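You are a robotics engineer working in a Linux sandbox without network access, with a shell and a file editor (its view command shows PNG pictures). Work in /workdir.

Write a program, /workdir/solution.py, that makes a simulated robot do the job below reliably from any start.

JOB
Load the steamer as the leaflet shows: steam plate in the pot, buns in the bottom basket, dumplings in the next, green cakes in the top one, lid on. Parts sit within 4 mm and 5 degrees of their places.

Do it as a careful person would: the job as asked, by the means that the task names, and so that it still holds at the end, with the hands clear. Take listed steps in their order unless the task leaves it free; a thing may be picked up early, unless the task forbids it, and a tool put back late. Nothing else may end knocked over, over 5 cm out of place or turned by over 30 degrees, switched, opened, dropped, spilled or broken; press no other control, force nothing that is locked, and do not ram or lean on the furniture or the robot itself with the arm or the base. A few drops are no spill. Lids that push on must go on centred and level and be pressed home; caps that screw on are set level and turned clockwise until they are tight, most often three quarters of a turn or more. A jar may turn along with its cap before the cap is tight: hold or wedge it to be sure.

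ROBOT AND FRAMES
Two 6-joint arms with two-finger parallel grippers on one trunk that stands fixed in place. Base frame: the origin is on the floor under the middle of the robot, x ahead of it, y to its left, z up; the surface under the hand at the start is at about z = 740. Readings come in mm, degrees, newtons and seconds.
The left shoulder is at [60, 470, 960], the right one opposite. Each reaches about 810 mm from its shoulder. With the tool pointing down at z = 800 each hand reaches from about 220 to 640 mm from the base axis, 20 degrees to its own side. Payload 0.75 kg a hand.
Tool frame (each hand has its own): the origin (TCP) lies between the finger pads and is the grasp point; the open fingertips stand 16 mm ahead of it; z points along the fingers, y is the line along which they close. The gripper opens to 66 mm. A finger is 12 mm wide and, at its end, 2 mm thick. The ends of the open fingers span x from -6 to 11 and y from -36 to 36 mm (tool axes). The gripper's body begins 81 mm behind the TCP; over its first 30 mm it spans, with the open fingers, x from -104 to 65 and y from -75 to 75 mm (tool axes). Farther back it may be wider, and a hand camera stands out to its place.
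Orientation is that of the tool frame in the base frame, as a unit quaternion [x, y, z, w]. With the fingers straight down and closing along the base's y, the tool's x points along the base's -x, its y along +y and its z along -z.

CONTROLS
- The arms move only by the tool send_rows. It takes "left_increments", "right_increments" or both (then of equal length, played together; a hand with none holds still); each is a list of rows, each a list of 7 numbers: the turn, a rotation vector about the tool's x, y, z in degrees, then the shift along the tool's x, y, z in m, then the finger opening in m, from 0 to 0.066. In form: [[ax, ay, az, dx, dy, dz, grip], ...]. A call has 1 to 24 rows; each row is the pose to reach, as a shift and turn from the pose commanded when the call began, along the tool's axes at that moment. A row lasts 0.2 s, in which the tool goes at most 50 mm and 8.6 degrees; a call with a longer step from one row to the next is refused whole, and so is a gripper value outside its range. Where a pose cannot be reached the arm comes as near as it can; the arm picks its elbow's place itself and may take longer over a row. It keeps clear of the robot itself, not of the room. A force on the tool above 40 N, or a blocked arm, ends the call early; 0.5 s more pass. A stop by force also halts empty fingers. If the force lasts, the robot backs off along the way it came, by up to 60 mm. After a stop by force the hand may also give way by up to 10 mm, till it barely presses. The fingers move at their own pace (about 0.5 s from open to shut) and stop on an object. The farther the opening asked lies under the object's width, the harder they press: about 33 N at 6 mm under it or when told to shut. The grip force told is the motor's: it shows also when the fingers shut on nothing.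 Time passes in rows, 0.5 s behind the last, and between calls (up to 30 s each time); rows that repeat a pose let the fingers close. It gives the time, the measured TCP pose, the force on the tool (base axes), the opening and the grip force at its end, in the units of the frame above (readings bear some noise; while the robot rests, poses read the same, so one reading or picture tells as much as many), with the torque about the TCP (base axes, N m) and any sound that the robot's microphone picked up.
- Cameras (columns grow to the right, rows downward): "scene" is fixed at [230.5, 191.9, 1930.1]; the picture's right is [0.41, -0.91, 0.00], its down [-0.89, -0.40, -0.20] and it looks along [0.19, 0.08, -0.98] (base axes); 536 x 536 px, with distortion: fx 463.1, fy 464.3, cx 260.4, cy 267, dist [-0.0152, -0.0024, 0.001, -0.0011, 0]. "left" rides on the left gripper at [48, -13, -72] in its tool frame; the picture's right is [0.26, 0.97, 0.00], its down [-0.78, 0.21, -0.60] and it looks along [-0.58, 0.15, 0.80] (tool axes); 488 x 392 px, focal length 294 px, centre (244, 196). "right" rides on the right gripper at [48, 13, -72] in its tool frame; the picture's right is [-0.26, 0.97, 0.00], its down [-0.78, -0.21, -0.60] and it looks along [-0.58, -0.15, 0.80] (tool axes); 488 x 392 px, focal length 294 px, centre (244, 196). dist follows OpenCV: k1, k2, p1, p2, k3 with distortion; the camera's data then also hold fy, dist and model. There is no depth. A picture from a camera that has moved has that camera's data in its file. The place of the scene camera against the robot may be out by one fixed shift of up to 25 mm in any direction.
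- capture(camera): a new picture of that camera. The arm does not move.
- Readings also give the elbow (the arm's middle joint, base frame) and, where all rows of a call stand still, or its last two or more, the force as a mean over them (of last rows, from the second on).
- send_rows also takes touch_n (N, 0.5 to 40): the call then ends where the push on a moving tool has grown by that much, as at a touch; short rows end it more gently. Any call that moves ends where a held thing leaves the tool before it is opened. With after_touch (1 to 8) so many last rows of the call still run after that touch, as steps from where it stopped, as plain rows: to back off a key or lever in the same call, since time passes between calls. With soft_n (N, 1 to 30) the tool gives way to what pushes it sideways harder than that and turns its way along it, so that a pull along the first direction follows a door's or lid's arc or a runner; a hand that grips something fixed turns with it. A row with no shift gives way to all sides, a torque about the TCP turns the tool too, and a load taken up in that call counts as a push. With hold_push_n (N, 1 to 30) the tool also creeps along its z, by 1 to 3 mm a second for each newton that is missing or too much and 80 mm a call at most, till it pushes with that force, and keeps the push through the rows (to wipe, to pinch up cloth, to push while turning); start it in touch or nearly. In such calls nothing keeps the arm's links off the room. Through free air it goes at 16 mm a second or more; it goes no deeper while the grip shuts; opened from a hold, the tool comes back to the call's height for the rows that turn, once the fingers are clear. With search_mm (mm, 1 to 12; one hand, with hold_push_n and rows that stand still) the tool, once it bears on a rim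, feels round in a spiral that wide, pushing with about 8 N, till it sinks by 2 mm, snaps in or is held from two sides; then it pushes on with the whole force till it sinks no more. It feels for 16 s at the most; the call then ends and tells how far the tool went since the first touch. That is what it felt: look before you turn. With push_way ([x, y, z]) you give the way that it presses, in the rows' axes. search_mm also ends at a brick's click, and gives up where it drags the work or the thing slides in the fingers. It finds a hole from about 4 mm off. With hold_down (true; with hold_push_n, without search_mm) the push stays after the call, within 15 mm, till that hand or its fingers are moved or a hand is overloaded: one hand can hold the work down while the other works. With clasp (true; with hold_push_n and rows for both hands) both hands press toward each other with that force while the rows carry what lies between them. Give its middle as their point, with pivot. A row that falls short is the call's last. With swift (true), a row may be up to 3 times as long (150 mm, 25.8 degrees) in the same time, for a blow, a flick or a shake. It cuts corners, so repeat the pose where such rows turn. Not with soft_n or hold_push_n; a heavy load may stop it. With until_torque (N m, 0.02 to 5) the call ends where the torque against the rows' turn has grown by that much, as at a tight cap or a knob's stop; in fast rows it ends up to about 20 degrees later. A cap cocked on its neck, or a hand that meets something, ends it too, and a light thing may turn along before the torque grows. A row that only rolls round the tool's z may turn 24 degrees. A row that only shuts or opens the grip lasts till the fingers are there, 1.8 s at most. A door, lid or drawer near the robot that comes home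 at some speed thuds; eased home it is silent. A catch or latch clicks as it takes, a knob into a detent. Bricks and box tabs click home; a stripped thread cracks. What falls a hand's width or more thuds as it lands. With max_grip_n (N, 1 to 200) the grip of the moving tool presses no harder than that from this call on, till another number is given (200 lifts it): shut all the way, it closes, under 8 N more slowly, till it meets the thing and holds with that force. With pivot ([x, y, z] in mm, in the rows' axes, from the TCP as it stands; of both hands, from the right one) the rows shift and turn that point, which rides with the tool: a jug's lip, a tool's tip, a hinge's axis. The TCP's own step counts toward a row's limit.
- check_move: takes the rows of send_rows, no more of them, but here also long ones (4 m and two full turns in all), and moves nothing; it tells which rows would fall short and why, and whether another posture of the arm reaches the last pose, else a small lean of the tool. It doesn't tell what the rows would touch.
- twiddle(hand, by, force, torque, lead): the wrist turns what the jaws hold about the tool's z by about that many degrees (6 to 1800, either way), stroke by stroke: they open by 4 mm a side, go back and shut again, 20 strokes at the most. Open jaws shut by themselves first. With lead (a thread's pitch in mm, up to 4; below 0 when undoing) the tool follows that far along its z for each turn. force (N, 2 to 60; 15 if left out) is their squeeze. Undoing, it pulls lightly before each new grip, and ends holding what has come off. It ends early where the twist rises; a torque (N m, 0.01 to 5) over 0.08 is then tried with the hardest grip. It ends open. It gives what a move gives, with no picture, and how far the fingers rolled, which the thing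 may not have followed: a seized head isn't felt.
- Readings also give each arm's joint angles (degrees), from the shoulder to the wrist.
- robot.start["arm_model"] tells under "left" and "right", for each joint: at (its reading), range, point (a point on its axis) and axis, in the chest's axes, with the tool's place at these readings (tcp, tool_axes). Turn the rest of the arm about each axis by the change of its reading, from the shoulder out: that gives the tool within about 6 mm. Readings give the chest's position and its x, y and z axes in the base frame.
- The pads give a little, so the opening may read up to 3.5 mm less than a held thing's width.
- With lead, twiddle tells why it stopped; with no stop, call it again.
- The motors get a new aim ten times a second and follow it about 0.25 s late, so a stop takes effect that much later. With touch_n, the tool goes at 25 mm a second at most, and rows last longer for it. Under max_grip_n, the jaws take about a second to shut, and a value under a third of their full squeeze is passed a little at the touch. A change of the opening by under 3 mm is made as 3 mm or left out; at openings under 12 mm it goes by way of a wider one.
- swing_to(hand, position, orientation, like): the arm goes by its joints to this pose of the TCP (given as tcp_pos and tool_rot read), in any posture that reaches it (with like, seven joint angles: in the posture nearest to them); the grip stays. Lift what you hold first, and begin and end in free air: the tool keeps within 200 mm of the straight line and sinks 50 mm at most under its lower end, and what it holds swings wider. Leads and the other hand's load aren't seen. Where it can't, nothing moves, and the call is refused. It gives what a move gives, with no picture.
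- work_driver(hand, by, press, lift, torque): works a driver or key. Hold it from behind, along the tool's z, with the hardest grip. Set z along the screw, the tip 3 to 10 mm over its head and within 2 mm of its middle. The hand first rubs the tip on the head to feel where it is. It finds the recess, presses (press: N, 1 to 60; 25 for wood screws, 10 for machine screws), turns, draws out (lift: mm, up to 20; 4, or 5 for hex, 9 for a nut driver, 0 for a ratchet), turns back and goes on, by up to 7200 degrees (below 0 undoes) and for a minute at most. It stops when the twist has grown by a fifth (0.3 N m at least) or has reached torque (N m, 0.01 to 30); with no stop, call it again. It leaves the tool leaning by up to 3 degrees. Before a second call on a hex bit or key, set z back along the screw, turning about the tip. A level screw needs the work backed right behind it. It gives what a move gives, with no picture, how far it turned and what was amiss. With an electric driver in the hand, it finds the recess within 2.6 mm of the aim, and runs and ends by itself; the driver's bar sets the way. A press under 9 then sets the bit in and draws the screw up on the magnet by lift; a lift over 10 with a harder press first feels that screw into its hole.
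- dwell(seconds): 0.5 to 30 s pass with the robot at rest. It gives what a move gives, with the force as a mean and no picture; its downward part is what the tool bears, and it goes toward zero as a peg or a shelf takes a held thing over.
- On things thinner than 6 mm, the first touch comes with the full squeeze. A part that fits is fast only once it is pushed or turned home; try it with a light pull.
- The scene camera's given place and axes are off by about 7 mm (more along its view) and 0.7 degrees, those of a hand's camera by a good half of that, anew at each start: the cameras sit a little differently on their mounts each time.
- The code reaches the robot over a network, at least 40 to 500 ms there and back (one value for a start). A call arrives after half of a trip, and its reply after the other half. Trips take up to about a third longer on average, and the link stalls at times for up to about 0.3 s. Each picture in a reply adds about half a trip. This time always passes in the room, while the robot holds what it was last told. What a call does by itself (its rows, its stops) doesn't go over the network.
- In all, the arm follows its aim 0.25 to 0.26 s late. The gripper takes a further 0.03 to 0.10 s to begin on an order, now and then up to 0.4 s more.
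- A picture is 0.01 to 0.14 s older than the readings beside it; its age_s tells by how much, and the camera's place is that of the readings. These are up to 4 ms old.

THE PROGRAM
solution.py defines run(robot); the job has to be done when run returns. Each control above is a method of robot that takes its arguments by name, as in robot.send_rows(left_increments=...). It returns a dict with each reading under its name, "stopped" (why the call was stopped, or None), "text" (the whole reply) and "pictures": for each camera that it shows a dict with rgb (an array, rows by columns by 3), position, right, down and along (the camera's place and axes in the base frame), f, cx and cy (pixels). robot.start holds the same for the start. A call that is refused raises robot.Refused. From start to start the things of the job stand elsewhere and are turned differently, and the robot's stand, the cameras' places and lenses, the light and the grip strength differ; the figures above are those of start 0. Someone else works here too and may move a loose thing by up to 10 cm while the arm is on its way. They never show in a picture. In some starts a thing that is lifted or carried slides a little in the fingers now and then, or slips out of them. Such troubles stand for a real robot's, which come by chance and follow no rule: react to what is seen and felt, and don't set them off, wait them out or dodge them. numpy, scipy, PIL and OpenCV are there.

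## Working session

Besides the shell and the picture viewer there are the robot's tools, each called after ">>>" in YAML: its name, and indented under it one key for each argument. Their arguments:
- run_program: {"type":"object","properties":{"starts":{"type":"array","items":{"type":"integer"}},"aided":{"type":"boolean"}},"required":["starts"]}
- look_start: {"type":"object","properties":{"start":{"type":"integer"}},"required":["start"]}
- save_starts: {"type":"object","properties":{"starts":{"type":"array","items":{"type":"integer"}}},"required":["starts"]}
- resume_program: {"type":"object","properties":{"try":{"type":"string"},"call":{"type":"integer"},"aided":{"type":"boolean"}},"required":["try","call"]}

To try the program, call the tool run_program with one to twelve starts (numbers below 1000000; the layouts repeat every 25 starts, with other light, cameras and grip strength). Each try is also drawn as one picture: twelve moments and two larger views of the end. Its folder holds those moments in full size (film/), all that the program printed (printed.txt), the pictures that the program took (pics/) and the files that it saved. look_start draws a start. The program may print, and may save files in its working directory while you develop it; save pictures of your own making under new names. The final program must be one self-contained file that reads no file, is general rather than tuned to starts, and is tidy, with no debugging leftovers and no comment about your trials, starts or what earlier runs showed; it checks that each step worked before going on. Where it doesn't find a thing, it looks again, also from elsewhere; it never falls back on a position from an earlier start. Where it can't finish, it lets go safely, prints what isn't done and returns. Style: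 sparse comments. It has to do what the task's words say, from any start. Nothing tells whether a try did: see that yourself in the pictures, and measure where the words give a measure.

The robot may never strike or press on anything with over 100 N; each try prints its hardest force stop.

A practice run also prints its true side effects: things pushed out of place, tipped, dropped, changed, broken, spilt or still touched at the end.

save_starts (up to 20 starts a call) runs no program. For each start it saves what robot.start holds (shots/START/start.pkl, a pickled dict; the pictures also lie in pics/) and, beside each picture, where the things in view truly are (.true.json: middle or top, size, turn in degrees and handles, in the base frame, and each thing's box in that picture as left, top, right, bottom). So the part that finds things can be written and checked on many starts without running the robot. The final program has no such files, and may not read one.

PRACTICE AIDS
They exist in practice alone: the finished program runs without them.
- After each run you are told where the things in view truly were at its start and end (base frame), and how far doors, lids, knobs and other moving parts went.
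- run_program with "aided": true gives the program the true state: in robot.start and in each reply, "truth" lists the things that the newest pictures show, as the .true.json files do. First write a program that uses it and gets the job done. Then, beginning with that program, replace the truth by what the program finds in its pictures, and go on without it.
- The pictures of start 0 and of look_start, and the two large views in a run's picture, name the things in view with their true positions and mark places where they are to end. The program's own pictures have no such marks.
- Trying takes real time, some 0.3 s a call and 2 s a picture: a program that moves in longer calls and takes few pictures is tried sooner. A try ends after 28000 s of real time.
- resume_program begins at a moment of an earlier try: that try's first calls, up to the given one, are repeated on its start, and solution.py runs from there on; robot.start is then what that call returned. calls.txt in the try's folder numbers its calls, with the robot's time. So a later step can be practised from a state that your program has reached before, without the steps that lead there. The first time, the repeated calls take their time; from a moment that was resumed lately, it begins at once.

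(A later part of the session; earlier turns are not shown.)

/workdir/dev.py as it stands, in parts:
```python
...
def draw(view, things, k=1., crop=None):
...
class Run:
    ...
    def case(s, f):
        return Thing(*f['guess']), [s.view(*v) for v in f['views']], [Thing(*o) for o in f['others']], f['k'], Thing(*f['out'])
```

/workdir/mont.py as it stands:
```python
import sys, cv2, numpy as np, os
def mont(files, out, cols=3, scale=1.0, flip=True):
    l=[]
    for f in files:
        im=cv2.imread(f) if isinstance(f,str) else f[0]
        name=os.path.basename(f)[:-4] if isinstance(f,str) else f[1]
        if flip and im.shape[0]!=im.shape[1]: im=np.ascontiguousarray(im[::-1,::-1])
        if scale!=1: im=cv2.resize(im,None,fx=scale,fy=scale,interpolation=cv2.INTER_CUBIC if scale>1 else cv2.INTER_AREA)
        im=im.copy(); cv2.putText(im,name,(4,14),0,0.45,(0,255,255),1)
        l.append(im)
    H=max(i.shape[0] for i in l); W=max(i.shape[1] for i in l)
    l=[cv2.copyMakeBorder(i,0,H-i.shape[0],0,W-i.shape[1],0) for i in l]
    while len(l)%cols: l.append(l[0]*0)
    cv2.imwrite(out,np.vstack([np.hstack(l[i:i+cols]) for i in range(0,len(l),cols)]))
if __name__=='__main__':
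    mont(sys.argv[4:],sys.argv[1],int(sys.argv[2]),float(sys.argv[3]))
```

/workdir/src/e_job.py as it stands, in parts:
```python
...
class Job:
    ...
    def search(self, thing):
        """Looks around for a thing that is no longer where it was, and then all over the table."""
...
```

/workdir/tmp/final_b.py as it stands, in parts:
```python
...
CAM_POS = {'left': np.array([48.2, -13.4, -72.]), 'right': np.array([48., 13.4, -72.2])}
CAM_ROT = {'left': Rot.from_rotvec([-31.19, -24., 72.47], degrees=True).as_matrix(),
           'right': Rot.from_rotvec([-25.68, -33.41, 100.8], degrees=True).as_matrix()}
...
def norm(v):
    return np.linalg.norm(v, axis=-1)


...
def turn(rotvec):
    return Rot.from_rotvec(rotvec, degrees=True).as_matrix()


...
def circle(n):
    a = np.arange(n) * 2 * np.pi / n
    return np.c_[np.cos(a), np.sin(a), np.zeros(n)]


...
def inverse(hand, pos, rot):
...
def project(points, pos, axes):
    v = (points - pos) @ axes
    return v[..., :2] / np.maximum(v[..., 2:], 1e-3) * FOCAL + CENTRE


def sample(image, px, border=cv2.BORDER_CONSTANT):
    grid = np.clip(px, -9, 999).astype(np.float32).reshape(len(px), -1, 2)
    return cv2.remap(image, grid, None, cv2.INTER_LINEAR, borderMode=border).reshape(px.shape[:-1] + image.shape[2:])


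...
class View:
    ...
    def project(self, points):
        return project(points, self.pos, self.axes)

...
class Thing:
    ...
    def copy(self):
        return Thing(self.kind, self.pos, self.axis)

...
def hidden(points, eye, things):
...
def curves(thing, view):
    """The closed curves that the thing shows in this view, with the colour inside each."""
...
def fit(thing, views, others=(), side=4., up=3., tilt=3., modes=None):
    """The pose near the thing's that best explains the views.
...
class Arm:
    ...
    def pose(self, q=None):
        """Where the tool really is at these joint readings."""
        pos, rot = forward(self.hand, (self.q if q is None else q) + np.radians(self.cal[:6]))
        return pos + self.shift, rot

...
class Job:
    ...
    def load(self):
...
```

```bash
cd /workdir && awk '$1>=532 && $1<=646' runs/025_start96/notes.txt | grep -v 'plan\|  pot\|route\|wall\|refit lid\|handle' | grep -v 'follow left [1-9][0-9]' | cut -c1-130; python3 - <<'E'
import pickle,numpy as np
l=pickle.load(open('/workdir/runs/025_start96/log.pkl','rb'))
for i in list(range(546,555))+list(range(566,582))+list(range(594,610)):
    r=l[i][2]
    if l[i][0]=='send_rows': print(i,len(l[i][1]['left_increments']),r['left_tcp_pos'],r['left_force'],r['left_gripper_width'])
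E
```

```text
532   refit basket [508.2 198.6 901.5] [ 0.2  0.1 -0.3] tilt 0.26 match 0.77 655
532 SEATED basket [-0.7  0.8  0.5] pot [-0.7  0.9] 0.12 0.50 4
532 TRANSFER left basket [461.2 697.8 739.3] [508.8 197.7 920.4] 0.00
535   refit basket [461.  698.  766.4] [-0.3  0.1  1.1] tilt 0.13 match 0.90 210
536    follow left 6 [-1.3  0.8  0.1] [ 0.1 -0.2  0.4  0.2 -0.3 -0.2] 65.90 [-0.  -0.1  0.3  0.1 -0.2 -0.1]
537   refit basket [461.  697.9 766.2] [-0.  -0.1 -0.2] tilt 0.64 match 0.85 448
539    follow left 5 [ 0.5 -1.4 -0.8] [-0.3  0.1  0.   0.3 -0.1 -0.2] 30.20 [-0.1 -0.1  0.3  0.1 -0.2 -0.1]
541 grasped basket 10.10 [-1.1 -0.6  0.3]
542    follow left 6 [-0.6 -0.2 -3.5] [ 0.   0.6 -0.1 -0.1  0.1  0.2] 10.10 [-0.1  0.1  0.3  0.1 -0.2 -0.1]
543   load [-3.1  0.3 -2.8] axis [ 0.2 -2.2  0.1] match 0.65 143 10.10
543   put 0.82
546   load [-0.8 -0.7 -4.2] axis [-1.1 -1.8  0.1] match 0.64 139 10.30
547    follow left 5 [-0.4  0.9 -1.9] [ 0.1  0.   0.3 -0.1 -0.1  0.3] 10.10 [-0.   0.1  0.2  0.1 -0.   0. ]
548   load [-1.  -1.  -2.3] axis [-1.3 -0.9  0. ] match 0.63 137 10.10
549    follow left 2 [-0.7  0.2 -4. ] [-0.   0.2  0.5 -0.1 -0.3  0.2] 10.10 [-0.   0.1  0.3  0.  -0.1  0.1]
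550    follow left 2 [ 0.5 -0.8  0.8] [-0.   0.2 -0.4 -0.1  0.2 -0. ] 10.10 [-0.   0.2  0.2  0.  -0.1  0.1]
551    follow left 2 [ 0.2  0.3 -1. ] [-0.   0.1 -0.   0.1  0.  -0. ] 10.10 [-0.   0.2  0.2  0.1 -0.   0.1]
552    follow left 6 [-0.  -0.   5.1] [-0.  -0.5 -0.2 -0.   0.2 -0.1] 10.10 [-0.   0.2  0.2  0.1 -0.   0.1]
552   down [0.2 0.4 2.9] 0.17
554    follow left 8 [ 0.6 -0.2  4.6] [ 0.1 -0.1 -0.7 -0.1  0.4 -0.1] 26.00 [-0.   0.2 -0.   0.   0.1  0. ]
561   refit basket [512.1 196.9 948.4] [ 3.1 -0.6  2. ] tilt 1.78 match 0.76 646
561 SEATED basket [ 2.4 -0.2  2. ] pot [ 2.4 -0.2] 1.64 0.50 0
561 TRANSFER left basket [511.4 197.3 922.4] [509.  197.5 920.5] 0.00
563   refit basket [512.1 197.  948.5] [-0.1  0.2  0.1] tilt 1.90 match 0.80 229
564    follow left 8 [ 1.5 -0.8  0.3] [-0.   0.3 -0.7 -0.   0.1 -0. ] 65.90 [-0.1  0.1  0.1  0.1 -0.1 -0. ]
565   refit basket [512.2 197.1 948.5] [ 0.1  0.  -0. ] tilt 1.93 match 0.81 401
567    follow left 5 [-0.7  0.1 -0.4] [-0.  -0.1  0.2 -0.   0.  -0. ] 30.00 [-0.1  0.1  0.2  0.1 -0.1 -0. ]
569 grasped basket 10.10 [0.6 0.  0.3]
570    follow left 6 [ 0.6 -0.   1.9] [ 0.   0.  -0.4 -0.   0.2  0. ] 10.10 [-0.1  0.1  0.1  0.1 -0.1 -0. ]
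571   load [ 3.3  0.1 -1. ] axis [0.5 0.2 0. ] match 0.54 58 10.10
571   put 0.24
572    follow left 3 [-0.7  1.  -3.5] [ 0.1  0.1  0.5  0.  -0.2  0.1] 10.10 [-0.   0.1  0.2  0.1 -0.1  0. ]
574   load [ 2.   0.2 -1.2] axis [6.1 0.2 0.3] match 0.52 66 10.10
575    follow left 4 [ 0.4  1.  -0.7] [ 0.1  0.1  0.1 -0.1 -0.   0.4] 10.10 [ 0.   0.1  0.2  0.  -0.1  0.1]
576   load [ 2.2  0.1 -0.9] axis [2.1 0.6 0. ] match 0.56 60 10.10
577    follow left 3 [-0.4  0.4 -1.1] [ 0.   0.1  0.1  0.   0.1 -0.2] 10.10 [ 0.   0.1  0.3  0.  -0.1  0.1]
578    follow left 2 [-0.2  0.   0.9] [ 0.  -0.1  0.  -0.1  0.   0.1] 10.10 [ 0.   0.1  0.3  0.  -0.1  0.1]
579    follow left 7 [ 0.4 -0.2  4. ] [-0.  -0.6  0.2 -0.  -0.3 -0.2] 10.10 [ 0.   0.1  0.3  0.  -0.1  0.1]
579   down [-0.5 -0.3  1.9] 0.39
581    follow left 8 [ 1.1 -0.   4.2] [ 0.  -0.  -0.8 -0.   0.4  0. ] 26.00 [0.  0.1 0.1 0.  0.  0.1]
588   refit basket [506.5 199.4 946.3] [-2.5  1.6 -0.2] tilt 0.22 match 0.76 647
588 SEATED basket [-2.5  1.7 -0.2] pot [-2.6  1.7] 0.07 1.50 1
588 TRANSFER left basket [506.4 199.5 920.3] [508.9 197.8 920.5] 0.00
590   refit basket [506.6 199.4 946.4] [ 0.1 -0.   0.1] tilt 0.26 match 0.83 229
591    follow left 6 [-0.6  1.5  3.3] [ 0.1 -0.6  0.3 -0.   0.  -0.1] 65.90 [ 0.1 -0.1  0.2  0.  -0.1 -0. ]
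592   refit basket [506.6 199.4 946.3] [ 0.1 -0.  -0. ] tilt 0.27 match 0.82 469
594    follow left 6 [-1.7  0.1  1.2] [-0.1 -0.5  0.7 -0.  -0.4  0.2] 30.00 [ 0.  -0.2  0.3  0.  -0.2  0.1]
596 grasped basket 10.80 [ 1.2 -0.8 -1. ]
597    follow left 6 [ 1.  -0.6  2.2] [ 0.   0.2 -0.7 -0.   0.3  0.1] 10.80 [ 0.  -0.2  0.2  0.  -0.1  0.1]
598   load [3.1 0.4 2.4] axis [0.2 1.  0. ] match 0.65 119 10.80
598   put 0.08
599    follow left 2 [-0.1 -0.8 -1.8] [-0.   0.3 -0.2 -0.2  0.1 -0. ] 10.80 [ 0.  -0.1  0.1 -0.  -0.   0.1]
601   load [3.5 0.8 1.3] axis [-0.1  0.8  0. ] match 0.64 120 10.80
602    follow left 4 [-0.5 -0.1 -3.9] [-0.   0.4  0.  -0.   0.1 -0.2] 10.80 [ 0.   0.1  0.1 -0.1 -0.   0. ]
603   load [ 0.1  0.5 -1.8] axis [ 4.8 -0.2  0.2] match 0.55 126 10.80
604    follow left 3 [-0.4  0.6  0.8] [-0.  -0.2  0.2  0.1  0.   0. ] 10.80 [ 0.  -0.   0.2 -0.  -0.   0. ]
605    follow left 2 [-0.2 -0.6  1. ] [-0.  -0.1  0.  -0.1 -0.1  0.1] 10.80 [ 0.  -0.   0.2 -0.1 -0.   0.1]
606    follow left 2 [0.2 0.3 0.7] [-0.  -0.1  0.1  0.2 -0.  -0.2] 10.80 [ 0.  -0.1  0.2 -0.  -0.   0. ]
607    follow left 2 [-0.2  0.2  0.8] [ 0.  -0.1 -0.  -0.   0.1  0.2] 10.80 [ 0.  -0.1  0.2 -0.  -0.   0.1]
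608    follow left 7 [0.2 0.  4.1] [ 0.  -0.4 -0.  -0.   0.   0. ] 10.80 [ 0.  -0.1  0.2 -0.  -0.   0.1]
608   down [ 0.5 -0.6  1.6] 0.10
610    follow left 8 [ 0.7 -0.1  1.8] [ 0.  -0.2 -0.1 -0.  -0.2 -0.1] 25.80 [ 0.  -0.1  0.2 -0.  -0.1  0.1]
617   refit basket [505.9 201.6 946.6] [-3.1  3.8  0.1] tilt 0.29 match 0.76 641
617 SEATED basket [-3.2  3.8  0.1] pot [-3.2  3.9] 0.15 1.50 2
617 TRANSFER left basket [505.8 201.6 920.6] [509.  197.8 920.5] 0.00
619   refit basket [506.1 201.4 946.3] [ 0.2 -0.2 -0.3] tilt 0.36 match 0.84 230
620    follow left 6 [ 0.3 -0.3  3.1] [-0.   0.1 -0.8  0.1  0.6  0.1] 65.70 [-0.   0.  -0.1  0.1 -0.  -0. ]
621   refit basket [506.2 201.4 946.3] [0.1 0.  0. ] tilt 0.43 match 0.81 463
623    follow left 5 [-0.2 -0.2  1. ] [ 0.  -0.1 -0.1 -0.1  0.1  0.1] 29.80 [-0.  -0.  -0.1  0.   0.   0. ]
625 grasped basket 10.30 [-0.8 -0.5 -0.9]
626    follow left 6 [ 0.1 -0.3 -2.5] [-0.   0.   0.4 -0.  -0.5  0. ] 10.30 [-0.   0.   0.1  0.  -0.1  0. ]
627   load [2.5 0.9 1.4] axis [ 0.7 -0.3  0. ] match 0.64 118 10.30
627   put 0.16
628    follow left 2 [-0.1  0.2  0.5] [ 0.   0.1 -0.2 -0.   0.2  0.1] 10.30 [-0.   0.   0.   0.  -0.1  0.1]
630   load [2.8 0.4 2. ] axis [0.  0.6 0. ] match 0.66 114 10.30
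631    follow left 4 [-1.2 -0.5 -5.2] [-0.1  0.4  0.3  0.  -0.1 -0.4] 10.30 [-0.1  0.1  0.1  0.  -0.1 -0.1]
632   load [ 1.7  0.3 -1.3] axis [ 3.6 -0.6  0.1] match 0.58 123 10.30
633    follow left 3 [-0.1  0.2  2.4] [-0.  -0.1 -0.3  0.   0.3 -0.1] 10.30 [-0.1  0.1  0.   0.   0.  -0.1]
634    follow left 2 [-0.5 -0.2  0.8] [ 0.  -0.1  0.  -0.2  0.   0.3] 10.30 [-0.1  0.1  0.   0.   0.  -0. ]
635    follow left 2 [-0.3 -0.3  1. ] [ 0.  -0.1 -0.1 -0.2  0.1 -0. ] 10.30 [-0.   0.1 -0.  -0.   0.  -0. ]
636    follow left 7 [0.3 0.  5.4] [ 0.  -0.7  0.2 -0.  -0.2  0.2] 10.10 [-0.   0.1 -0.  -0.   0.  -0. ]
636   down [ 1.9 -2.6  2.9] 0.47
638    follow left 8 [-0.3  1.1  0. ] [ 0.  -0.5  0.9  0.1 -0.6  0.1] 26.00 [-0.  -0.1  0.2 -0.  -0.1  0. ]
645   refit basket [508.9 197.6 948.4] [-0.  -0.3  1.9] tilt 2.40 match 0.76 616
645 SEATED basket [-0.6  0.6  2. ] pot [-0.6  0.7] 2.28 2.00 3
645   lean 0.00 0.00 [ 4.9  7.9  6.2  9.1  7.9 10.9  9.8 12.8 11.6 14.8]
645   relay cake 0.00 0.00 8.82 right [342. -96. 748.] []
645 TRANSFER right cake [ 395.8 -151.5  747. ] [342. -96. 748.] 0.00
546 9 [464.9, 141.3, 972.5] [-3.4, 1.6, -4.2] 10.1
548 6 [464.5, 140.9, 971.1] [-2.7, 1.3, -3.5] 10.1
549 6 [465.6, 139.9, 975.9] [4.8, -3.5, 1.3] 10.1
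550 6 [465.4, 141.0, 974.1] [5.5, -4.1, 1.0] 10.1
551 10 [465.5, 140.9, 960.8] [-3.4, 3.7, -2.1] 10.1
552 3 [465.2, 140.6, 960.7] [1.3, -2.3, 0.5] 26.0
553 12 [465.3, 140.8, 1015.3] [-1.6, 1.9, -1.7] 26.0
554 17 [512.0, 310.5, 1054.5] [4.0, -1.7, 1.5] 65.9
566 9 [532.6, 273.8, 960.8] [-0.7, -0.1, -1.5] 30.0
567 3 [532.7, 273.7, 960.9] [2.7, -0.6, -0.2] 10.1
568 3 [532.7, 273.8, 960.9] [3.5, -1.0, 0.4] 10.1
569 10 [532.7, 274.0, 1012.8] [6.5, -2.3, 1.8] 10.1
571 7 [525.9, 275.8, 1004.5] [-1.8, 1.7, -3.9] 10.1
574 8 [526.8, 275.8, 973.2] [3.9, -2.5, -0.2] 10.1
576 7 [525.6, 275.2, 974.3] [7.3, -3.5, 0.4] 10.1
577 6 [525.8, 274.8, 976.3] [-4.3, 1.1, -3.7] 10.1
578 11 [526.4, 274.5, 960.1] [-3.1, 0.9, -2.4] 10.1
579 3 [526.2, 274.6, 960.3] [-3.3, 0.9, -1.8] 26.0
580 12 [526.7, 274.8, 1014.5] [3.2, -1.0, 1.3] 26.0
581 20 [512.4, 309.8, 1054.8] [-2.0, -0.2, -1.2] 65.9
594 3 [453.7, 148.7, 959.7] [5.7, -4.7, 1.2] 10.8
595 3 [453.6, 148.8, 959.7] [5.0, -4.3, 0.9] 10.8
596 10 [454.2, 148.6, 1011.9] [3.7, -2.6, 0.0] 10.8
598 6 [457.0, 144.6, 1009.0] [3.3, -2.6, 0.1] 10.8
601 8 [456.8, 144.7, 973.0] [0.8, -0.4, -1.6] 10.8
603 7 [455.7, 147.7, 975.4] [-4.1, 4.2, -3.0] 10.8
604 6 [455.9, 146.5, 975.6] [5.2, -3.3, 1.0] 10.8
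605 6 [456.3, 147.4, 975.3] [0.9, -0.4, -0.7] 10.8
606 6 [455.9, 147.3, 975.4] [-4.6, 2.8, -3.6] 10.8
607 11 [456.2, 147.2, 959.3] [-5.6, 4.9, -3.6] 10.8
608 3 [455.7, 147.3, 959.3] [1.9, -2.4, 0.9] 25.8
609 12 [455.9, 147.5, 1011.1] [-1.5, 2.0, -0.2] 25.8
```

```bash
cd /workdir && for r in runs/02[235]_*; do echo -n "${r: -7}: "; grep 'SEATED' $r/notes.txt | awk '$NF<4' | sed 's/.*SEATED //; s/ pot / /' | python3 -c "
import sys,re,numpy as np
out=[]
for l in sys.stdin:
    k=l.split()[0]; v=[float(x) for x in re.findall(r'-?\d+\.?\d*',l)]
    out.append('%s%s %.1f/%.1f/%.1f'%('' if v[-1]==0 else '>',k[0],np.hypot(v[3],v[4]),v[2],v[5]))
print(' '.join(out))"; done
```

```text
start60: p 0.5/0.1/0.4 b 1.0/0.3/0.3 b 2.6/0.2/0.1 >b 0.9/0.3/0.1 b 1.1/0.1/0.0 l 1.3/-0.3/0.3
start61: p 1.3/0.1/0.6 b 2.0/0.1/0.4 b 1.1/-0.3/0.3 b 0.9/0.5/0.3 l 0.5/-0.4/0.5
start62: p 0.3/0.0/0.3 b 1.2/0.3/0.3 b 0.5/0.0/0.1 b 1.4/0.3/0.1 >b 0.8/0.5/0.1 l 1.0/-0.7/0.3
start63: p 0.1/0.2/0.4 b 0.5/0.4/0.3 b 1.0/0.8/0.2 b 1.5/0.5/0.2 l 0.9/-0.3/0.3
start64: p 0.7/-0.1/0.3 b 1.5/0.3/0.3 b 1.0/0.3/0.1 b 1.7/0.0/0.1 l 0.7/-0.6/0.4
start65: p 1.3/0.2/0.5 b 0.7/0.3/0.1 b 2.9/0.3/0.3 >b 0.3/0.2/0.2 b 1.5/0.2/0.2 >b 1.8/0.4/0.1 l 0.9/-0.6/0.5
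start66: p 1.3/-0.1/0.3 b 0.4/0.1/0.1 b 0.5/-0.0/0.1 b 1.2/0.1/0.1 l 2.0/-0.6/0.4
start67: p 0.7/0.4/0.3 b 1.8/0.0/0.3 b 2.5/0.2/0.2 >b 0.9/0.1/0.3 b 0.8/0.4/0.1 l 0.1/-0.5/0.3
start68: p 0.4/0.2/0.6 b 0.1/0.2/0.6
start69: p 0.5/-0.2/0.2 b 1.6/0.3/0.1 b 0.9/0.2/0.1 b 1.1/0.2/0.1 l 1.6/-0.5/0.2
start70: p 0.7/0.1/0.4 b 0.9/0.7/0.2 b 0.5/0.2/0.3 b 2.7/0.3/0.1 >b 0.4/0.3/0.2 l 0.5/-0.7/0.3
start71: p 1.0/0.1/0.3 b 0.9/0.3/0.2 b 1.4/0.2/0.0 b 4.1/2.0/1.5 >b 1.2/-0.1/0.1 l 0.4/-0.5/0.3
start72: p 1.1/-0.0/0.3 b 0.4/0.3/0.2 b 1.4/-0.0/0.3 b 4.0/1.6/1.2 >b 3.3/0.2/0.1 >b 0.2/0.3/0.1 l 1.5/-0.5/0.3
start73: p 1.1/0.1/0.6 b 1.8/0.2/0.3 b 2.7/0.1/0.1 >b 0.8/0.1/0.2 b 2.9/2.1/1.4 >b 1.5/0.5/0.2 l 2.5/-0.5/0.3 >l 1.5/-0.5/0.3
start74: p 0.4/0.3/0.5 b 0.7/0.3/0.4 b 0.7/0.2/0.1 b 1.7/0.2/0.2 l 2.9/-0.5/0.4 >l 1.7/-0.6/0.3
start75: p 0.6/0.2/0.5 b 0.5/-0.1/0.5 b 2.4/-0.2/0.3 b 2.3/0.6/0.2 l 1.4/-0.4/0.4
start76: p 0.6/-0.1/0.5 b 1.6/0.0/0.4 >b 1.8/0.1/0.6 b 0.4/0.2/0.4 b 4.9/2.6/2.9 >b 1.3/0.2/0.1 l 0.7/-0.5/0.5
start77: p 0.2/0.1/0.7 b 0.8/0.6/0.6 b 3.1/0.5/0.6 >b 0.8/0.4/0.6 b 1.6/0.2/0.5 l 1.2/-0.1/0.8
start78: p 1.6/-0.2/0.5 b 7.8/4.2/1.4 >b 2.0/0.0/0.4 b 3.2/0.1/0.4 >b 1.4/0.0/0.2 b 1.7/0.5/0.2 l 1.7/-0.1/0.6
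start79: p 0.3/0.0/0.6 b 1.3/0.5/0.5 b 0.1/0.2/0.6 b 2.0/0.0/0.4 l 0.9/-0.6/0.5
start80: p 1.0/-0.0/0.2 b 2.6/0.4/0.3 >b 1.2/0.4/0.4 b 0.7/0.2/0.3 b 0.5/0.2/0.2 l 1.0/-0.5/0.4
start81: p 0.5/-0.1/0.2 b 1.7/-0.1/0.1 b 2.1/0.1/0.0 b 1.1/0.4/0.1 l 1.4/-0.6/0.2
start82: p 0.3/0.2/0.4 b 2.6/0.2/0.0 >b 1.6/0.4/0.2 b 0.9/0.1/0.1 b 0.5/0.1/0.2 l 1.2/-0.5/0.2
start83: p 1.1/0.2/0.7 b 2.1/0.1/0.4 b 1.1/-0.3/0.4 b 1.1/0.4/0.3 l 1.8/-0.5/0.6
tart100: p 1.9/0.0/0.1 b 1.8/-0.0/0.0 b 3.0/0.0/0.2 >b 0.4/0.1/0.1 b 1.6/0.1/0.2 l 1.4/-0.6/0.1
tart101: p 0.8/0.1/0.1 b 1.0/-0.1/0.1 b 1.6/0.1/0.2 b 1.7/0.6/0.2 l 0.2/-0.4/0.2
tart102: p 0.8/0.1/0.4 b 1.3/0.4/0.2 b 1.1/-0.1/0.0 b 1.1/0.2/0.1 l 1.2/-0.5/0.4
tart103: p 0.6/0.2/1.0 b 1.1/-0.1/0.5 b 2.4/0.3/0.9 >b 1.8/0.3/0.9 b 3.2/0.4/0.5 l 2.2/-0.0/1.1
tart104: p 0.3/0.2/0.6 b 0.9/0.4/0.4 b 1.1/0.2/0.4 b 3.3/0.2/0.4 >b 0.6/0.4/0.3 l 1.9/-0.4/0.6
tart105: p 0.2/-0.1/0.1 b 0.8/0.5/0.2 b 1.4/0.1/0.1 b 3.2/0.4/0.1 >b 0.5/2.4/1.6 >b 0.4/2.4/1.7 l 1.2/-2.6/0.4
tart106: p 0.7/-0.0/0.4 b 1.0/-0.2/0.2 b 0.5/-0.2/0.3 b 1.7/0.6/0.1 l 3.1/-0.4/0.4 >l 1.5/-0.4/0.4
start86: p 0.7/-0.0/0.2 b 0.9/-0.2/0.3 b 1.1/0.2/0.2 b 1.9/0.3/0.3 l 0.9/-0.6/0.2
start96: p 1.0/0.0/0.1 b 1.0/-0.0/0.2 b 1.1/0.8/0.1 b 2.4/2.0/1.6 >b 3.1/-0.2/0.1 >b 5.0/0.1/0.1 >b 0.9/2.0/2.3 l 0.9/-0.4/2.1 >l 1.7/-0.5/2.1 >l 0.5/-0.5/2.0 >l 0.9/-0.5/1.9
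start97: p 0.3/0.1/0.2 b 1.0/0.3/0.2 b 1.7/0.2/0.1 b 0.9/0.1/0.2 l 0.9/-0.8/0.1
start98: p 1.0/0.1/0.3 b 1.6/0.1/0.2 b 1.3/0.5/0.2 b 2.4/0.2/0.2 >b 2.0/0.1/0.2 l 3.3/-0.5/0.3 >l 2.0/-0.5/0.3
start99: p 1.8/0.1/0.1 b 1.0/0.1/0.2 b 0.9/-0.0/0.1 b 1.8/-0.4/0.2 l 0.4/1.6/1.8 >l 0.8/-0.2/0.4
```

```bash
cd /workdir && cat > tmp/lo.py <<'E'
import sys; sys.path.insert(0,'/workdir')
from dev import *
import re
rows=[]
for run in sorted(glob.glob('runs/02[235]_*')):
    R=Run(run); txt=open(run+'/notes.txt').read()
    for m in re.finditer(r'(\d+) TRANSFER left (basket|lid) \[(.*?)\] \[(.*?)\]',txt):
        goal=np.array(m[4].split(),float); c0=int(m[1])
        if goal[2]<800: continue
        s=re.compile(r'(\d+) SEATED \w+ \[(.*?)\] pot \[.*?\] ([\d.]+) ([\d.]+) (\d)').search(txt,m.end()); nx=re.compile('TRANSFER').search(txt,m.end())
        if not s or (nx and nx.start()<s.start()): continue
        fs=[f for f in R.fits if c0<f['call']<=int(s[1]) and f['by'].startswith('check_load')]
        if len(fs)!=3: continue
        L=[]
        for f in fs:
            e=R.log[f['views'][0][0]][2]['pictures']['left']; a=R.arms['left']
            axes=Rot.from_matrix(np.transpose([e[k] for k in ('right','down','along')])); rot=axes.as_matrix()@CAM_ROT['left'].T
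            p,r=a.pose(inverse('left',e['position']-rot@CAM_POS['left'],rot))
            L.append(((f['out'][1]-p)@r,f['out'][2]@r,f['match'],f['points']))
        c=-r@(L[2][0]-L[1][0]); e=np.array(s[2].split(),float)
        rows.append(dict(run=run,call=fs[2]['call'],kind=m[2],z=goal[2],c=c,e=e,et=r.T@e,ct=r.T@c,tilt=float(s[3]),miss=int(s[5]),L=L,d=np.degrees(L[2][1]-L[1][1])))
pickle.dump(rows,open('tmp/lo.pkl','wb'))
for lo,hi in ((800,850),(850,900),(900,940),(940,999)):
    rs=[r for r in rows if lo<r['z']<hi]; c=np.array([r['c'][:2] for r in rs]); e=np.array([r['e'][:2] for r in rs]); et=np.array([r['et'][:2] for r in rs])
    print(lo,len(rs),'rms e %.2f c %.2f e-c %.2f e-c/2 %.2f slope %.2f'%(np.sqrt((e**2).sum(1).mean()),np.sqrt((c**2).sum(1).mean()),np.sqrt(((e-c)**2).sum(1).mean()),np.sqrt(((e-c/2)**2).sum(1).mean()),(e*c).sum()/(c*c).sum()),'tool-frame mean',et.mean(0),'sd',et.std(0))
for r in rows:
    if norm(r['c'][:2])>1.6 or norm(r['e'][:2])>2.6 or r['tilt']>1.1: print(r['run'][-7:],r['call'],r['kind'][0],round(r['z']),r['miss'],'c',r['ct'][:2].round(1),'e',r['et'].round(1),r['tilt'],'daxis',r['d'][:2].round(1),[(round(l[2],2),l[3]) for l in r['L']])
E
python3 tmp/lo.py; sed -n '/def check_load/,/def put_pose/p' src/e_job.py | tail -8
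```

```text
800 40 rms e 1.85 c 1.18 e-c 1.65 e-c/2 1.65 slope 0.75 tool-frame mean [0.21 0.1 ] sd [1.69 0.72]
850 43 rms e 1.41 c 1.00 e-c 1.42 e-c/2 1.32 slope 0.49 tool-frame mean [0.26 0.36] sd [1.17 0.65]
900 50 rms e 2.04 c 1.78 e-c 2.18 e-c/2 1.91 slope 0.41 tool-frame mean [0.26 0.12] sd [1.74 1.04]
940 43 rms e 1.18 c 0.22 e-c 1.22 e-c/2 1.20 slope -0.45 tool-frame mean [-0.33  0.06] sd [0.6  0.69]
start60 385 b 877 0 c [4.2 0.5] e [ 1.2  2.2 -0.2] 0.13 daxis [ 2.7 -0.4] [(0.63, 98), (0.63, 92), (0.51, 103)]
start62 502 b 921 0 c [3.3 1.2] e [ 1.4  0.3 -0.3] 0.09 daxis [-1.2  1. ] [(0.45, 113), (0.68, 102), (0.44, 109)]
start63 482 b 921 0 c [-5.8  1.4] e [-1.3  0.8 -0.6] 0.18 daxis [-3.8 -0.1] [(0.72, 117), (0.54, 124), (0.68, 117)]
start65 331 b 876 0 c [0.6 0.5] e [ 2.9 -0.6 -0.3] 0.31 daxis [0.2 0.7] [(0.75, 115), (0.6, 119), (0.59, 117)]
start65 580 b 920 0 c [-3.1 -0.1] e [ 1.5 -0.  -0.2] 0.16 daxis [-4.   0.3] [(0.38, 138), (0.38, 123), (0.42, 125)]
start65 612 b 920 1 c [-2.1  0.4] e [ 0.7 -1.7 -0.4] 0.13 daxis [-1.8  0.5] [(0.61, 131), (0.56, 134), (0.6, 129)]
start69 172 b 830 0 c [ 2.7 -0.2] e [ 1.2 -1.  -0.3] 0.12 daxis [ 4.1 -0.5] [(0.84, 48), (0.84, 49), (0.78, 48)]
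start70 468 b 920 0 c [0.2 1. ] e [-0.8  2.6 -0.3] 0.14 daxis [-0.1  1.2] [(0.77, 101), (0.6, 107), (0.63, 107)]
start71 488 b 920 0 c [-1.2 -0.1] e [-3.4  1.9 -1.9] 1.49 daxis [-0.5 -0.2] [(0.77, 136), (0.62, 135), (0.61, 130)]
start72 557 b 921 0 c [-3.6 -0.2] e [-4.4  0.2 -1.2] 1.23 daxis [-2.5 -0.8] [(0.86, 56), (0.55, 54), (0.75, 52)]
start72 593 b 921 1 c [-0.3 -0.1] e [ 3.  -0.5 -0.2] 0.07 daxis [-0.2 -0.1] [(0.76, 58), (0.74, 59), (0.75, 60)]
start73 788 b 922 0 c [-0.5  1. ] e [-2.1  2.2 -2. ] 1.39 daxis [-0.4  1.1] [(0.62, 137), (0.58, 137), (0.56, 137)]
start74 575 b 921 0 c [-1.8  1. ] e [-1.4  1.  -0.2] 0.22 daxis [-0.  -1.3] [(0.69, 115), (0.63, 114), (0.58, 121)]
start75 300 b 876 0 c [ 2.3 -0.2] e [2.2 0.9 0.2] 0.32 daxis [ 3.2 -0.4] [(0.79, 59), (0.78, 59), (0.8, 56)]
start76 632 b 921 0 c [1.2 0.5] e [ 4.8  0.6 -2.7] 2.87 daxis [0.8 0.3] [(0.78, 113), (0.41, 136), (0.41, 140)]
start77 305 b 874 0 c [0.3 0.1] e [-2.5  0.8 -0.5] 0.55 daxis [0.1 0.3] [(0.66, 137), (0.65, 132), (0.65, 132)]
start78 232 b 833 0 c [ 1.  -0.8] e [ 7.9 -0.8 -4.2] 1.45 daxis [ 3.2 -0.1] [(0.39, 46), (0.42, 46), (0.5, 44)]
start78 261 b 833 1 c [1.9 0.5] e [ 2.   0.3 -0. ] 0.4 daxis [2.9 0.3] [(0.69, 53), (0.44, 51), (0.48, 59)]
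start79 557 b 920 0 c [-0.3  1.8] e [ 1.9 -0.7 -0. ] 0.36 daxis [-0.4  2.2] [(0.72, 110), (0.65, 112), (0.65, 109)]
start80 203 b 831 0 c [-1.8  0.6] e [-2.5  0.5 -0.4] 0.26 daxis [-2.3 -1.5] [(0.83, 72), (0.78, 70), (0.61, 74)]
start82 179 b 831 0 c [3.3 0.2] e [ 2.3 -1.  -0.2] 0.01 daxis [0.5 3.1] [(0.74, 85), (0.68, 86), (0.75, 84)]
start82 346 b 876 0 c [-2.4 -0.3] e [-0.2  0.1 -0.1] 0.1 daxis [0.1 0.9] [(0.72, 40), (0.44, 38), (0.74, 39)]
tart100 178 b 831 0 c [-4.   0.5] e [-1.8  0.5 -0.1] 0.03 daxis [-3.9 -0.1] [(0.79, 68), (0.72, 67), (0.66, 69)]
tart101 351 b 876 0 c [1.9 0.3] e [ 1.3 -0.4 -0.1] 0.18 daxis [2.6 0.1] [(0.79, 50), (0.8, 50), (0.84, 51)]
tart104 524 b 920 0 c [-0.1  0.1] e [-2.2  2.1 -0.1] 0.43 daxis [0.1 0.1] [(0.71, 127), (0.53, 130), (0.54, 129)]
tart105 598 b 922 0 c [0. 0.] e [ 1.7 -2.6 -0.5] 0.07 daxis [-0.1  0.1] [(0.71, 137), (0.63, 138), (0.61, 138)]
tart105 628 b 922 1 c [-0.6  0.5] e [-0.5  0.1 -2.4] 1.65 daxis [-0.1  0.5] [(0.79, 66), (0.8, 66), (0.79, 66)]
tart105 657 b 922 2 c [-0.6  0.1] e [-0.5 -0.1 -2.4] 1.68 daxis [-0.2 -0.1] [(0.77, 67), (0.78, 67), (0.77, 66)]
start96 548 b 920 0 c [0.4 0.7] e [-2.   1.4 -2. ] 1.64 daxis [-0.2  0.9] [(0.65, 143), (0.64, 139), (0.63, 137)]
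start96 576 b 920 1 c [-2.5  0.2] e [2.7 1.4 0.4] 0.07 daxis [-4.1  0.4] [(0.54, 58), (0.52, 66), (0.56, 60)]
start96 603 b 920 2 c [ 5.5 -0.4] e [ 5.  -0.1 -0.3] 0.15 daxis [ 4.8 -0.8] [(0.65, 119), (0.64, 120), (0.55, 126)]
start96 632 b 920 3 c [ 4.1 -0.8] e [ 0.8 -0.1 -2. ] 2.28 daxis [ 3.7 -1.2] [(0.64, 118), (0.66, 114), (0.58, 123)]
start96 888 l 967 0 c [-0.   0.1] e [-0.3  0.8  0.6] 2.13 daxis [-0.1 -0. ] [(0.83, 143), (0.83, 144), (0.82, 144)]
start96 918 l 967 1 c [-0.  -0.1] e [1.6 0.9 0.1] 2.12 daxis [0.  0.1] [(0.82, 134), (0.82, 132), (0.82, 134)]
start96 949 l 967 2 c [ 0. -0.] e [ 0.5 -0.4  0.4] 2.02 daxis [-0.  0.] [(0.84, 144), (0.82, 140), (0.82, 140)]
start96 979 l 967 3 c [-0. -0.] e [-0.2  0.9  0.6] 1.93 daxis [-0.  0.] [(0.83, 144), (0.82, 143), (0.8, 144)]
start98 785 l 967 0 c [ 0.  -0.3] e [-1.5  0.8  2. ] 0.29 daxis [0.1 0.1] [(0.8, 99), (0.84, 98), (0.8, 97)]
start99 828 l 966 0 c [-0.1 -0. ] e [-1.5  0.4 -0.8] 1.76 daxis [-0.1  0.1] [(0.79, 130), (0.79, 130), (0.8, 129)]
        modes = np.vstack([np.c_[slides @ rot.T, np.zeros((3, 3))],
                           np.c_[np.cross(np.radians(turns), guess.middle - pos - rot @ PINCH), turns]])
        seen = fit(guess, [arm.look()], modes=modes)
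        dbg('  load', (seen.middle - guess.middle) @ rot, 'axis', 57.3 * (seen.axis - guess.axis) @ rot, 'match', float(seen.match), seen.points, arm.width)
        if seen.points > 15 and seen.match > (.7 if seen.kind == 'plate' else .4):
            arm.load.become(Thing(seen.kind, (seen.pos - pos) @ rot, seen.axis @ rot))

    def put_pose(self, arm, place, keep=False):
```

```bash
cd /workdir && cat > tmp/lo2.py <<'E'
import sys; sys.path.insert(0,'/workdir')
from dev import *
rows=pickle.load(open('tmp/lo.pkl','rb')); ims=[]
for run,call in (('025_start96',603),('022_start60',385),('023_start76',632),('023_start72',557)):
    r=[x for x in rows if run in x['run'] and x['call']==call][0]; R=Run(r['run'])
    fs=[f for f in R.fits if f['call']<=call and f['by'].startswith('check_load')][-3:]
    for i,f in enumerate(fs):
        g,(v,),_,k,out=R.case(f); p,rot=v.arm.pose(v.q)
        im=draw(v,[out],1.05)[::-1,::-1].copy()
        t=Thing('basket',p+rot@r['L'][0][0],rot@r['L'][0][1])
        if i:
            for pts,col,own in curves(t,v):
                px=v.project(pts); ok=sample(v.free,px)>.9
                if ok.any(): ok[ok]=~hidden(pts[ok],v.pos,[t])
                for q in (px[ok]+.5)*1.05-.5: cv2.circle(im,tuple((q*16).astype(int)),14,(0,255,0),-1,cv2.LINE_AA,4)
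        ims.append((im,'%s %d %.2f'%(run[-7:],f['call'],f['match'])))
mont(ims,'tmp/a.png',3)
E
python3 tmp/lo2.py
```

```text
(no output)
```

View /workdir/tmp/a.png

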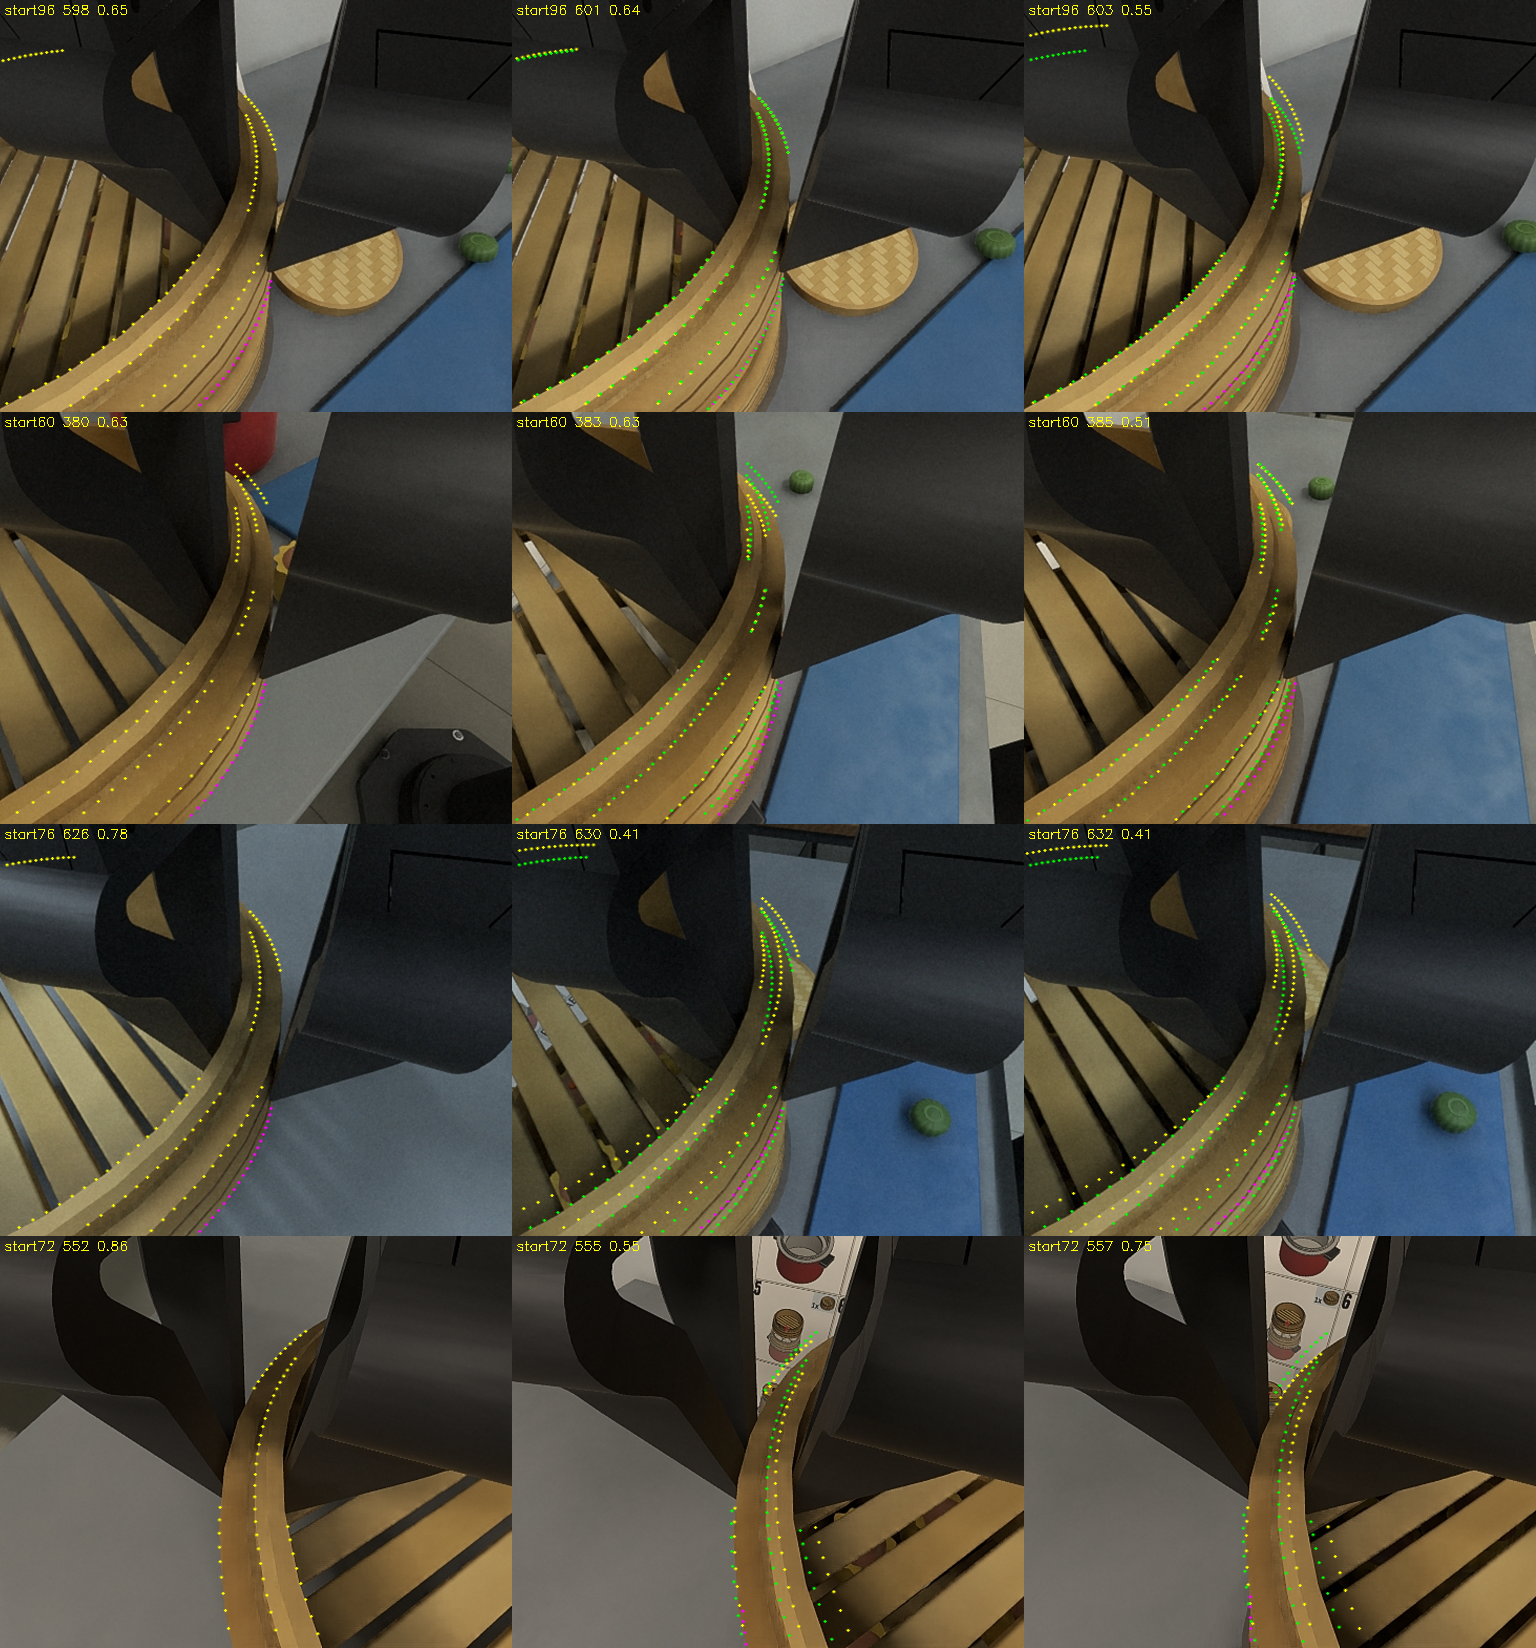

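```bash
cd /workdir && cat > tmp/lo3.py <<'E'
import sys; sys.path.insert(0,'/workdir')
from dev import *
from multiprocessing import Pool
rows=pickle.load(open('tmp/lo.pkl','rb'))
def shifted(t,modes,v):
    axis=turn(v@modes[:,3:])@t.axis
    return Thing(t.kind,t.middle+v@modes[:,:3]-axis*t.shape.height/2,axis)
def one(run):
    R=Run(run); res=[]
    for r in rows:
        if r['run']!=run or r['kind']!='basket': continue
        fs=[f for f in R.fits if f['call']<=r['call'] and f['by'].startswith('check_load')][-3:]; out=[]
        for f in fs:
            g,(v,),_,k,o=R.case(f); p,rot=v.arm.pose(v.q); rng=np.random.default_rng(1); c=[]
            for i in range(14):
                s=fit(shifted(g,k['modes'],rng.normal(size=6)*(i>0)),[v],modes=k['modes']*(1 if i==0 else .6))
                c.append((s.match,s.points,(s.pos-p)@rot,s.axis@rot))
            out.append(c)
        res.append((r,out))
    return res
if __name__=='__main__':
    cv2.setNumThreads(1)
    res=sum(Pool(2).map(one,sorted({r['run'] for r in rows})),[]); pickle.dump(res,open('tmp/lo3.pkl','wb'))
E
export OMP_NUM_THREADS=1 OPENBLAS_NUM_THREADS=1; time timeout 570 python3 tmp/lo3.py; cat > tmp/lo4.py <<'E'
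import pickle,numpy as np
np.set_printoptions(precision=1,suppress=True,linewidth=200)
res=pickle.load(open('/workdir/tmp/lo3.pkl','rb')); E=[]
for r,out in res:
    best=[max(c,key=lambda s:s[0]) for c in out]
    used=r['L'][2][0]; d=[(b[2]-used)[:2] for b in best]
    E.append([r['et'][:2]]+d)
    if np.abs(d[2]).max()>1.3 or np.abs(r['et'][:2]).max()>2.4: print(r['run'][-7:],r['call'],'e',r['et'],'old',[round(l[2],2) for l in r['L']],'new',[round(b[0],2) for b in best],*d)
E=np.array(E); print(len(E),'rms e',np.sqrt((E[:,0]**2).sum(1).mean()),[np.sqrt(((E[:,0]-E[:,i])**2).sum(1).mean()) for i in (1,2,3)])
E
python3 tmp/lo4.py
```

```text
start60 385 e [ 1.2  2.2 -0.2] old [0.63, 0.63, 0.51] new [0.68, 0.63, 0.59] [2.7 2.7] [3.3 0.4] [4.3 1.8]
start61 140 e [ 1.9 -0.5 -0.1] old [0.78, 0.72, 0.65] new [0.79, 0.75, 0.77] [ 1.4 -0.3] [ 2.8 -1.6] [ 2.8 -1.6]
start62 502 e [ 1.4  0.3 -0.3] old [0.45, 0.68, 0.44] new [0.78, 0.68, 0.7] [ 3.4 -0.4] [3.3 1.2] [3.5 1.2]
start64 586 e [-0.9  1.4  0. ] old [0.78, 0.57, 0.54] new [0.78, 0.6, 0.61] [-3.7  0.9] [-3.1  0.2] [-3.3  0.7]
start65 331 e [ 2.9 -0.6 -0.3] old [0.75, 0.6, 0.59] new [0.76, 0.6, 0.62] [ 0.7 -1.4] [0.6 0.5] [ 1.1 -1.6]
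start70 468 e [-0.8  2.6 -0.3] old [0.77, 0.6, 0.63] new [0.78, 0.62, 0.63] [-1.9  1.9] [-0.4  0.5] [0. 0.]
start71 488 e [-3.4  1.9 -1.9] old [0.77, 0.62, 0.61] new [0.77, 0.62, 0.62] [-5.9  0.8] [-1.1  0.6] [-5.2  0.5]
start71 515 e [1.3 0.4 0.1] old [0.75, 0.75, 0.73] new [0.75, 0.75, 0.76] [-0.  -0.5] [ 0.  -0.1] [-1.5  0.3]
start72 557 e [-4.4  0.2 -1.2] old [0.86, 0.55, 0.75] new [0.86, 0.66, 0.75] [-9.1 -0.3] [ 1.7 -2. ] [0. 0.]
start72 593 e [ 3.  -0.5 -0.2] old [0.76, 0.74, 0.75] new [0.76, 0.74, 0.75] [-0.4 -0.1] [-0.3 -0.1] [0. 0.]
start74 575 e [-1.4  1.  -0.2] old [0.69, 0.63, 0.58] new [0.7, 0.63, 0.61] [-1.3  1.1] [-1.8  1. ] [-1.4  0.8]
start76 205 e [-0.1  1.6 -0.1] old [0.59, 0.68, 0.73] new [0.76, 0.68, 0.74] [-1.7 -0.5] [-0.4 -0.1] [-1.3 -0.8]
start76 632 e [ 4.8  0.6 -2.7] old [0.78, 0.41, 0.41] new [0.78, 0.65, 0.65] [5.7 0.2] [ 6.3 -1. ] [ 6.3 -1.2]
start76 663 e [ 1.2 -0.6 -0.2] old [0.63, 0.65, 0.59] new [0.64, 0.68, 0.64] [5.9 0.3] [ 3.6 -0.5] [ 4.7 -1.3]
start77 305 e [-2.5  0.8 -0.5] old [0.66, 0.65, 0.65] new [0.7, 0.65, 0.65] [-2.4  0.5] [0.3 0.1] [-0.5 -0.1]
start78 232 e [ 7.9 -0.8 -4.2] old [0.39, 0.42, 0.5] new [0.67, 0.65, 0.82] [ 0.5 -1.2] [ 0.3 -1.3] [11.1 -1.4]
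start78 261 e [ 2.   0.3 -0. ] old [0.69, 0.44, 0.48] new [0.69, 0.66, 0.65] [2.7 0.9] [3.4 0.8] [3.7 0.8]
start78 582 e [-2.   0.2  0.1] old [0.6, 0.59, 0.58] new [0.63, 0.61, 0.61] [-2.5 -0.4] [-2.6 -0.5] [-3.2 -0.2]
start79 557 e [ 1.9 -0.7 -0. ] old [0.72, 0.65, 0.65] new [0.73, 0.66, 0.66] [0.1 0.3] [-0.   1.9] [0.2 1.8]
start80 203 e [-2.5  0.5 -0.4] old [0.83, 0.78, 0.61] new [0.83, 0.78, 0.63] [-3.5  0.4] [-1.8  0.6] [ 2.2 -0.4]
tart100 178 e [-1.8  0.5 -0.1] old [0.79, 0.72, 0.66] new [0.81, 0.79, 0.78] [-4.4  0.4] [-4.5 -0. ] [-4.4 -0.1]
tart102 160 e [-1.1  0.8 -0.4] old [0.69, 0.67, 0.67] new [0.72, 0.74, 0.73] [-2.4 -0.7] [-1.6 -0.7] [-1.7 -0.7]
tart104 524 e [-2.2  2.1 -0.1] old [0.71, 0.53, 0.54] new [0.71, 0.54, 0.59] [-3.   1.8] [-0.6 -0. ] [-3.4  0.6]
tart105 598 e [ 1.7 -2.6 -0.5] old [0.71, 0.63, 0.61] new [0.71, 0.64, 0.61] [ 0.1 -0.2] [0.2 0.1] [0.1 0.1]
start96 548 e [-2.   1.4 -2. ] old [0.65, 0.64, 0.63] new [0.7, 0.65, 0.64] [-4.1  0.6] [-0.9  0.4] [-4.1  0.5]
start96 576 e [2.7 1.4 0.4] old [0.54, 0.52, 0.56] new [0.54, 0.54, 0.56] [0.5 0.4] [-0.6  0.3] [0. 0.]
start96 603 e [ 5.  -0.1 -0.3] old [0.65, 0.64, 0.55] new [0.67, 0.66, 0.67] [ 5.6 -0.4] [ 6.9 -1.1] [ 6.9 -1.1]
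start96 632 e [ 0.8 -0.1 -2. ] old [0.64, 0.66, 0.58] new [0.64, 0.66, 0.65] [3.2 0.1] [ 4.1 -0.8] [ 4.5 -0.4]
start99 562 e [ 1.2 -1.3  0.4] old [0.71, 0.61, 0.61] new [0.72, 0.62, 0.63] [ 1.  -2.3] [ 0.8 -2. ] [ 1.1 -2.2]
133 rms e 1.8021761416543511 [np.float64(1.7269541914941602), np.float64(1.9877928397380606), np.float64(1.6963146263495754)]
real	2m3.568s
user	3m34.769s
sys	0m1.682s
```

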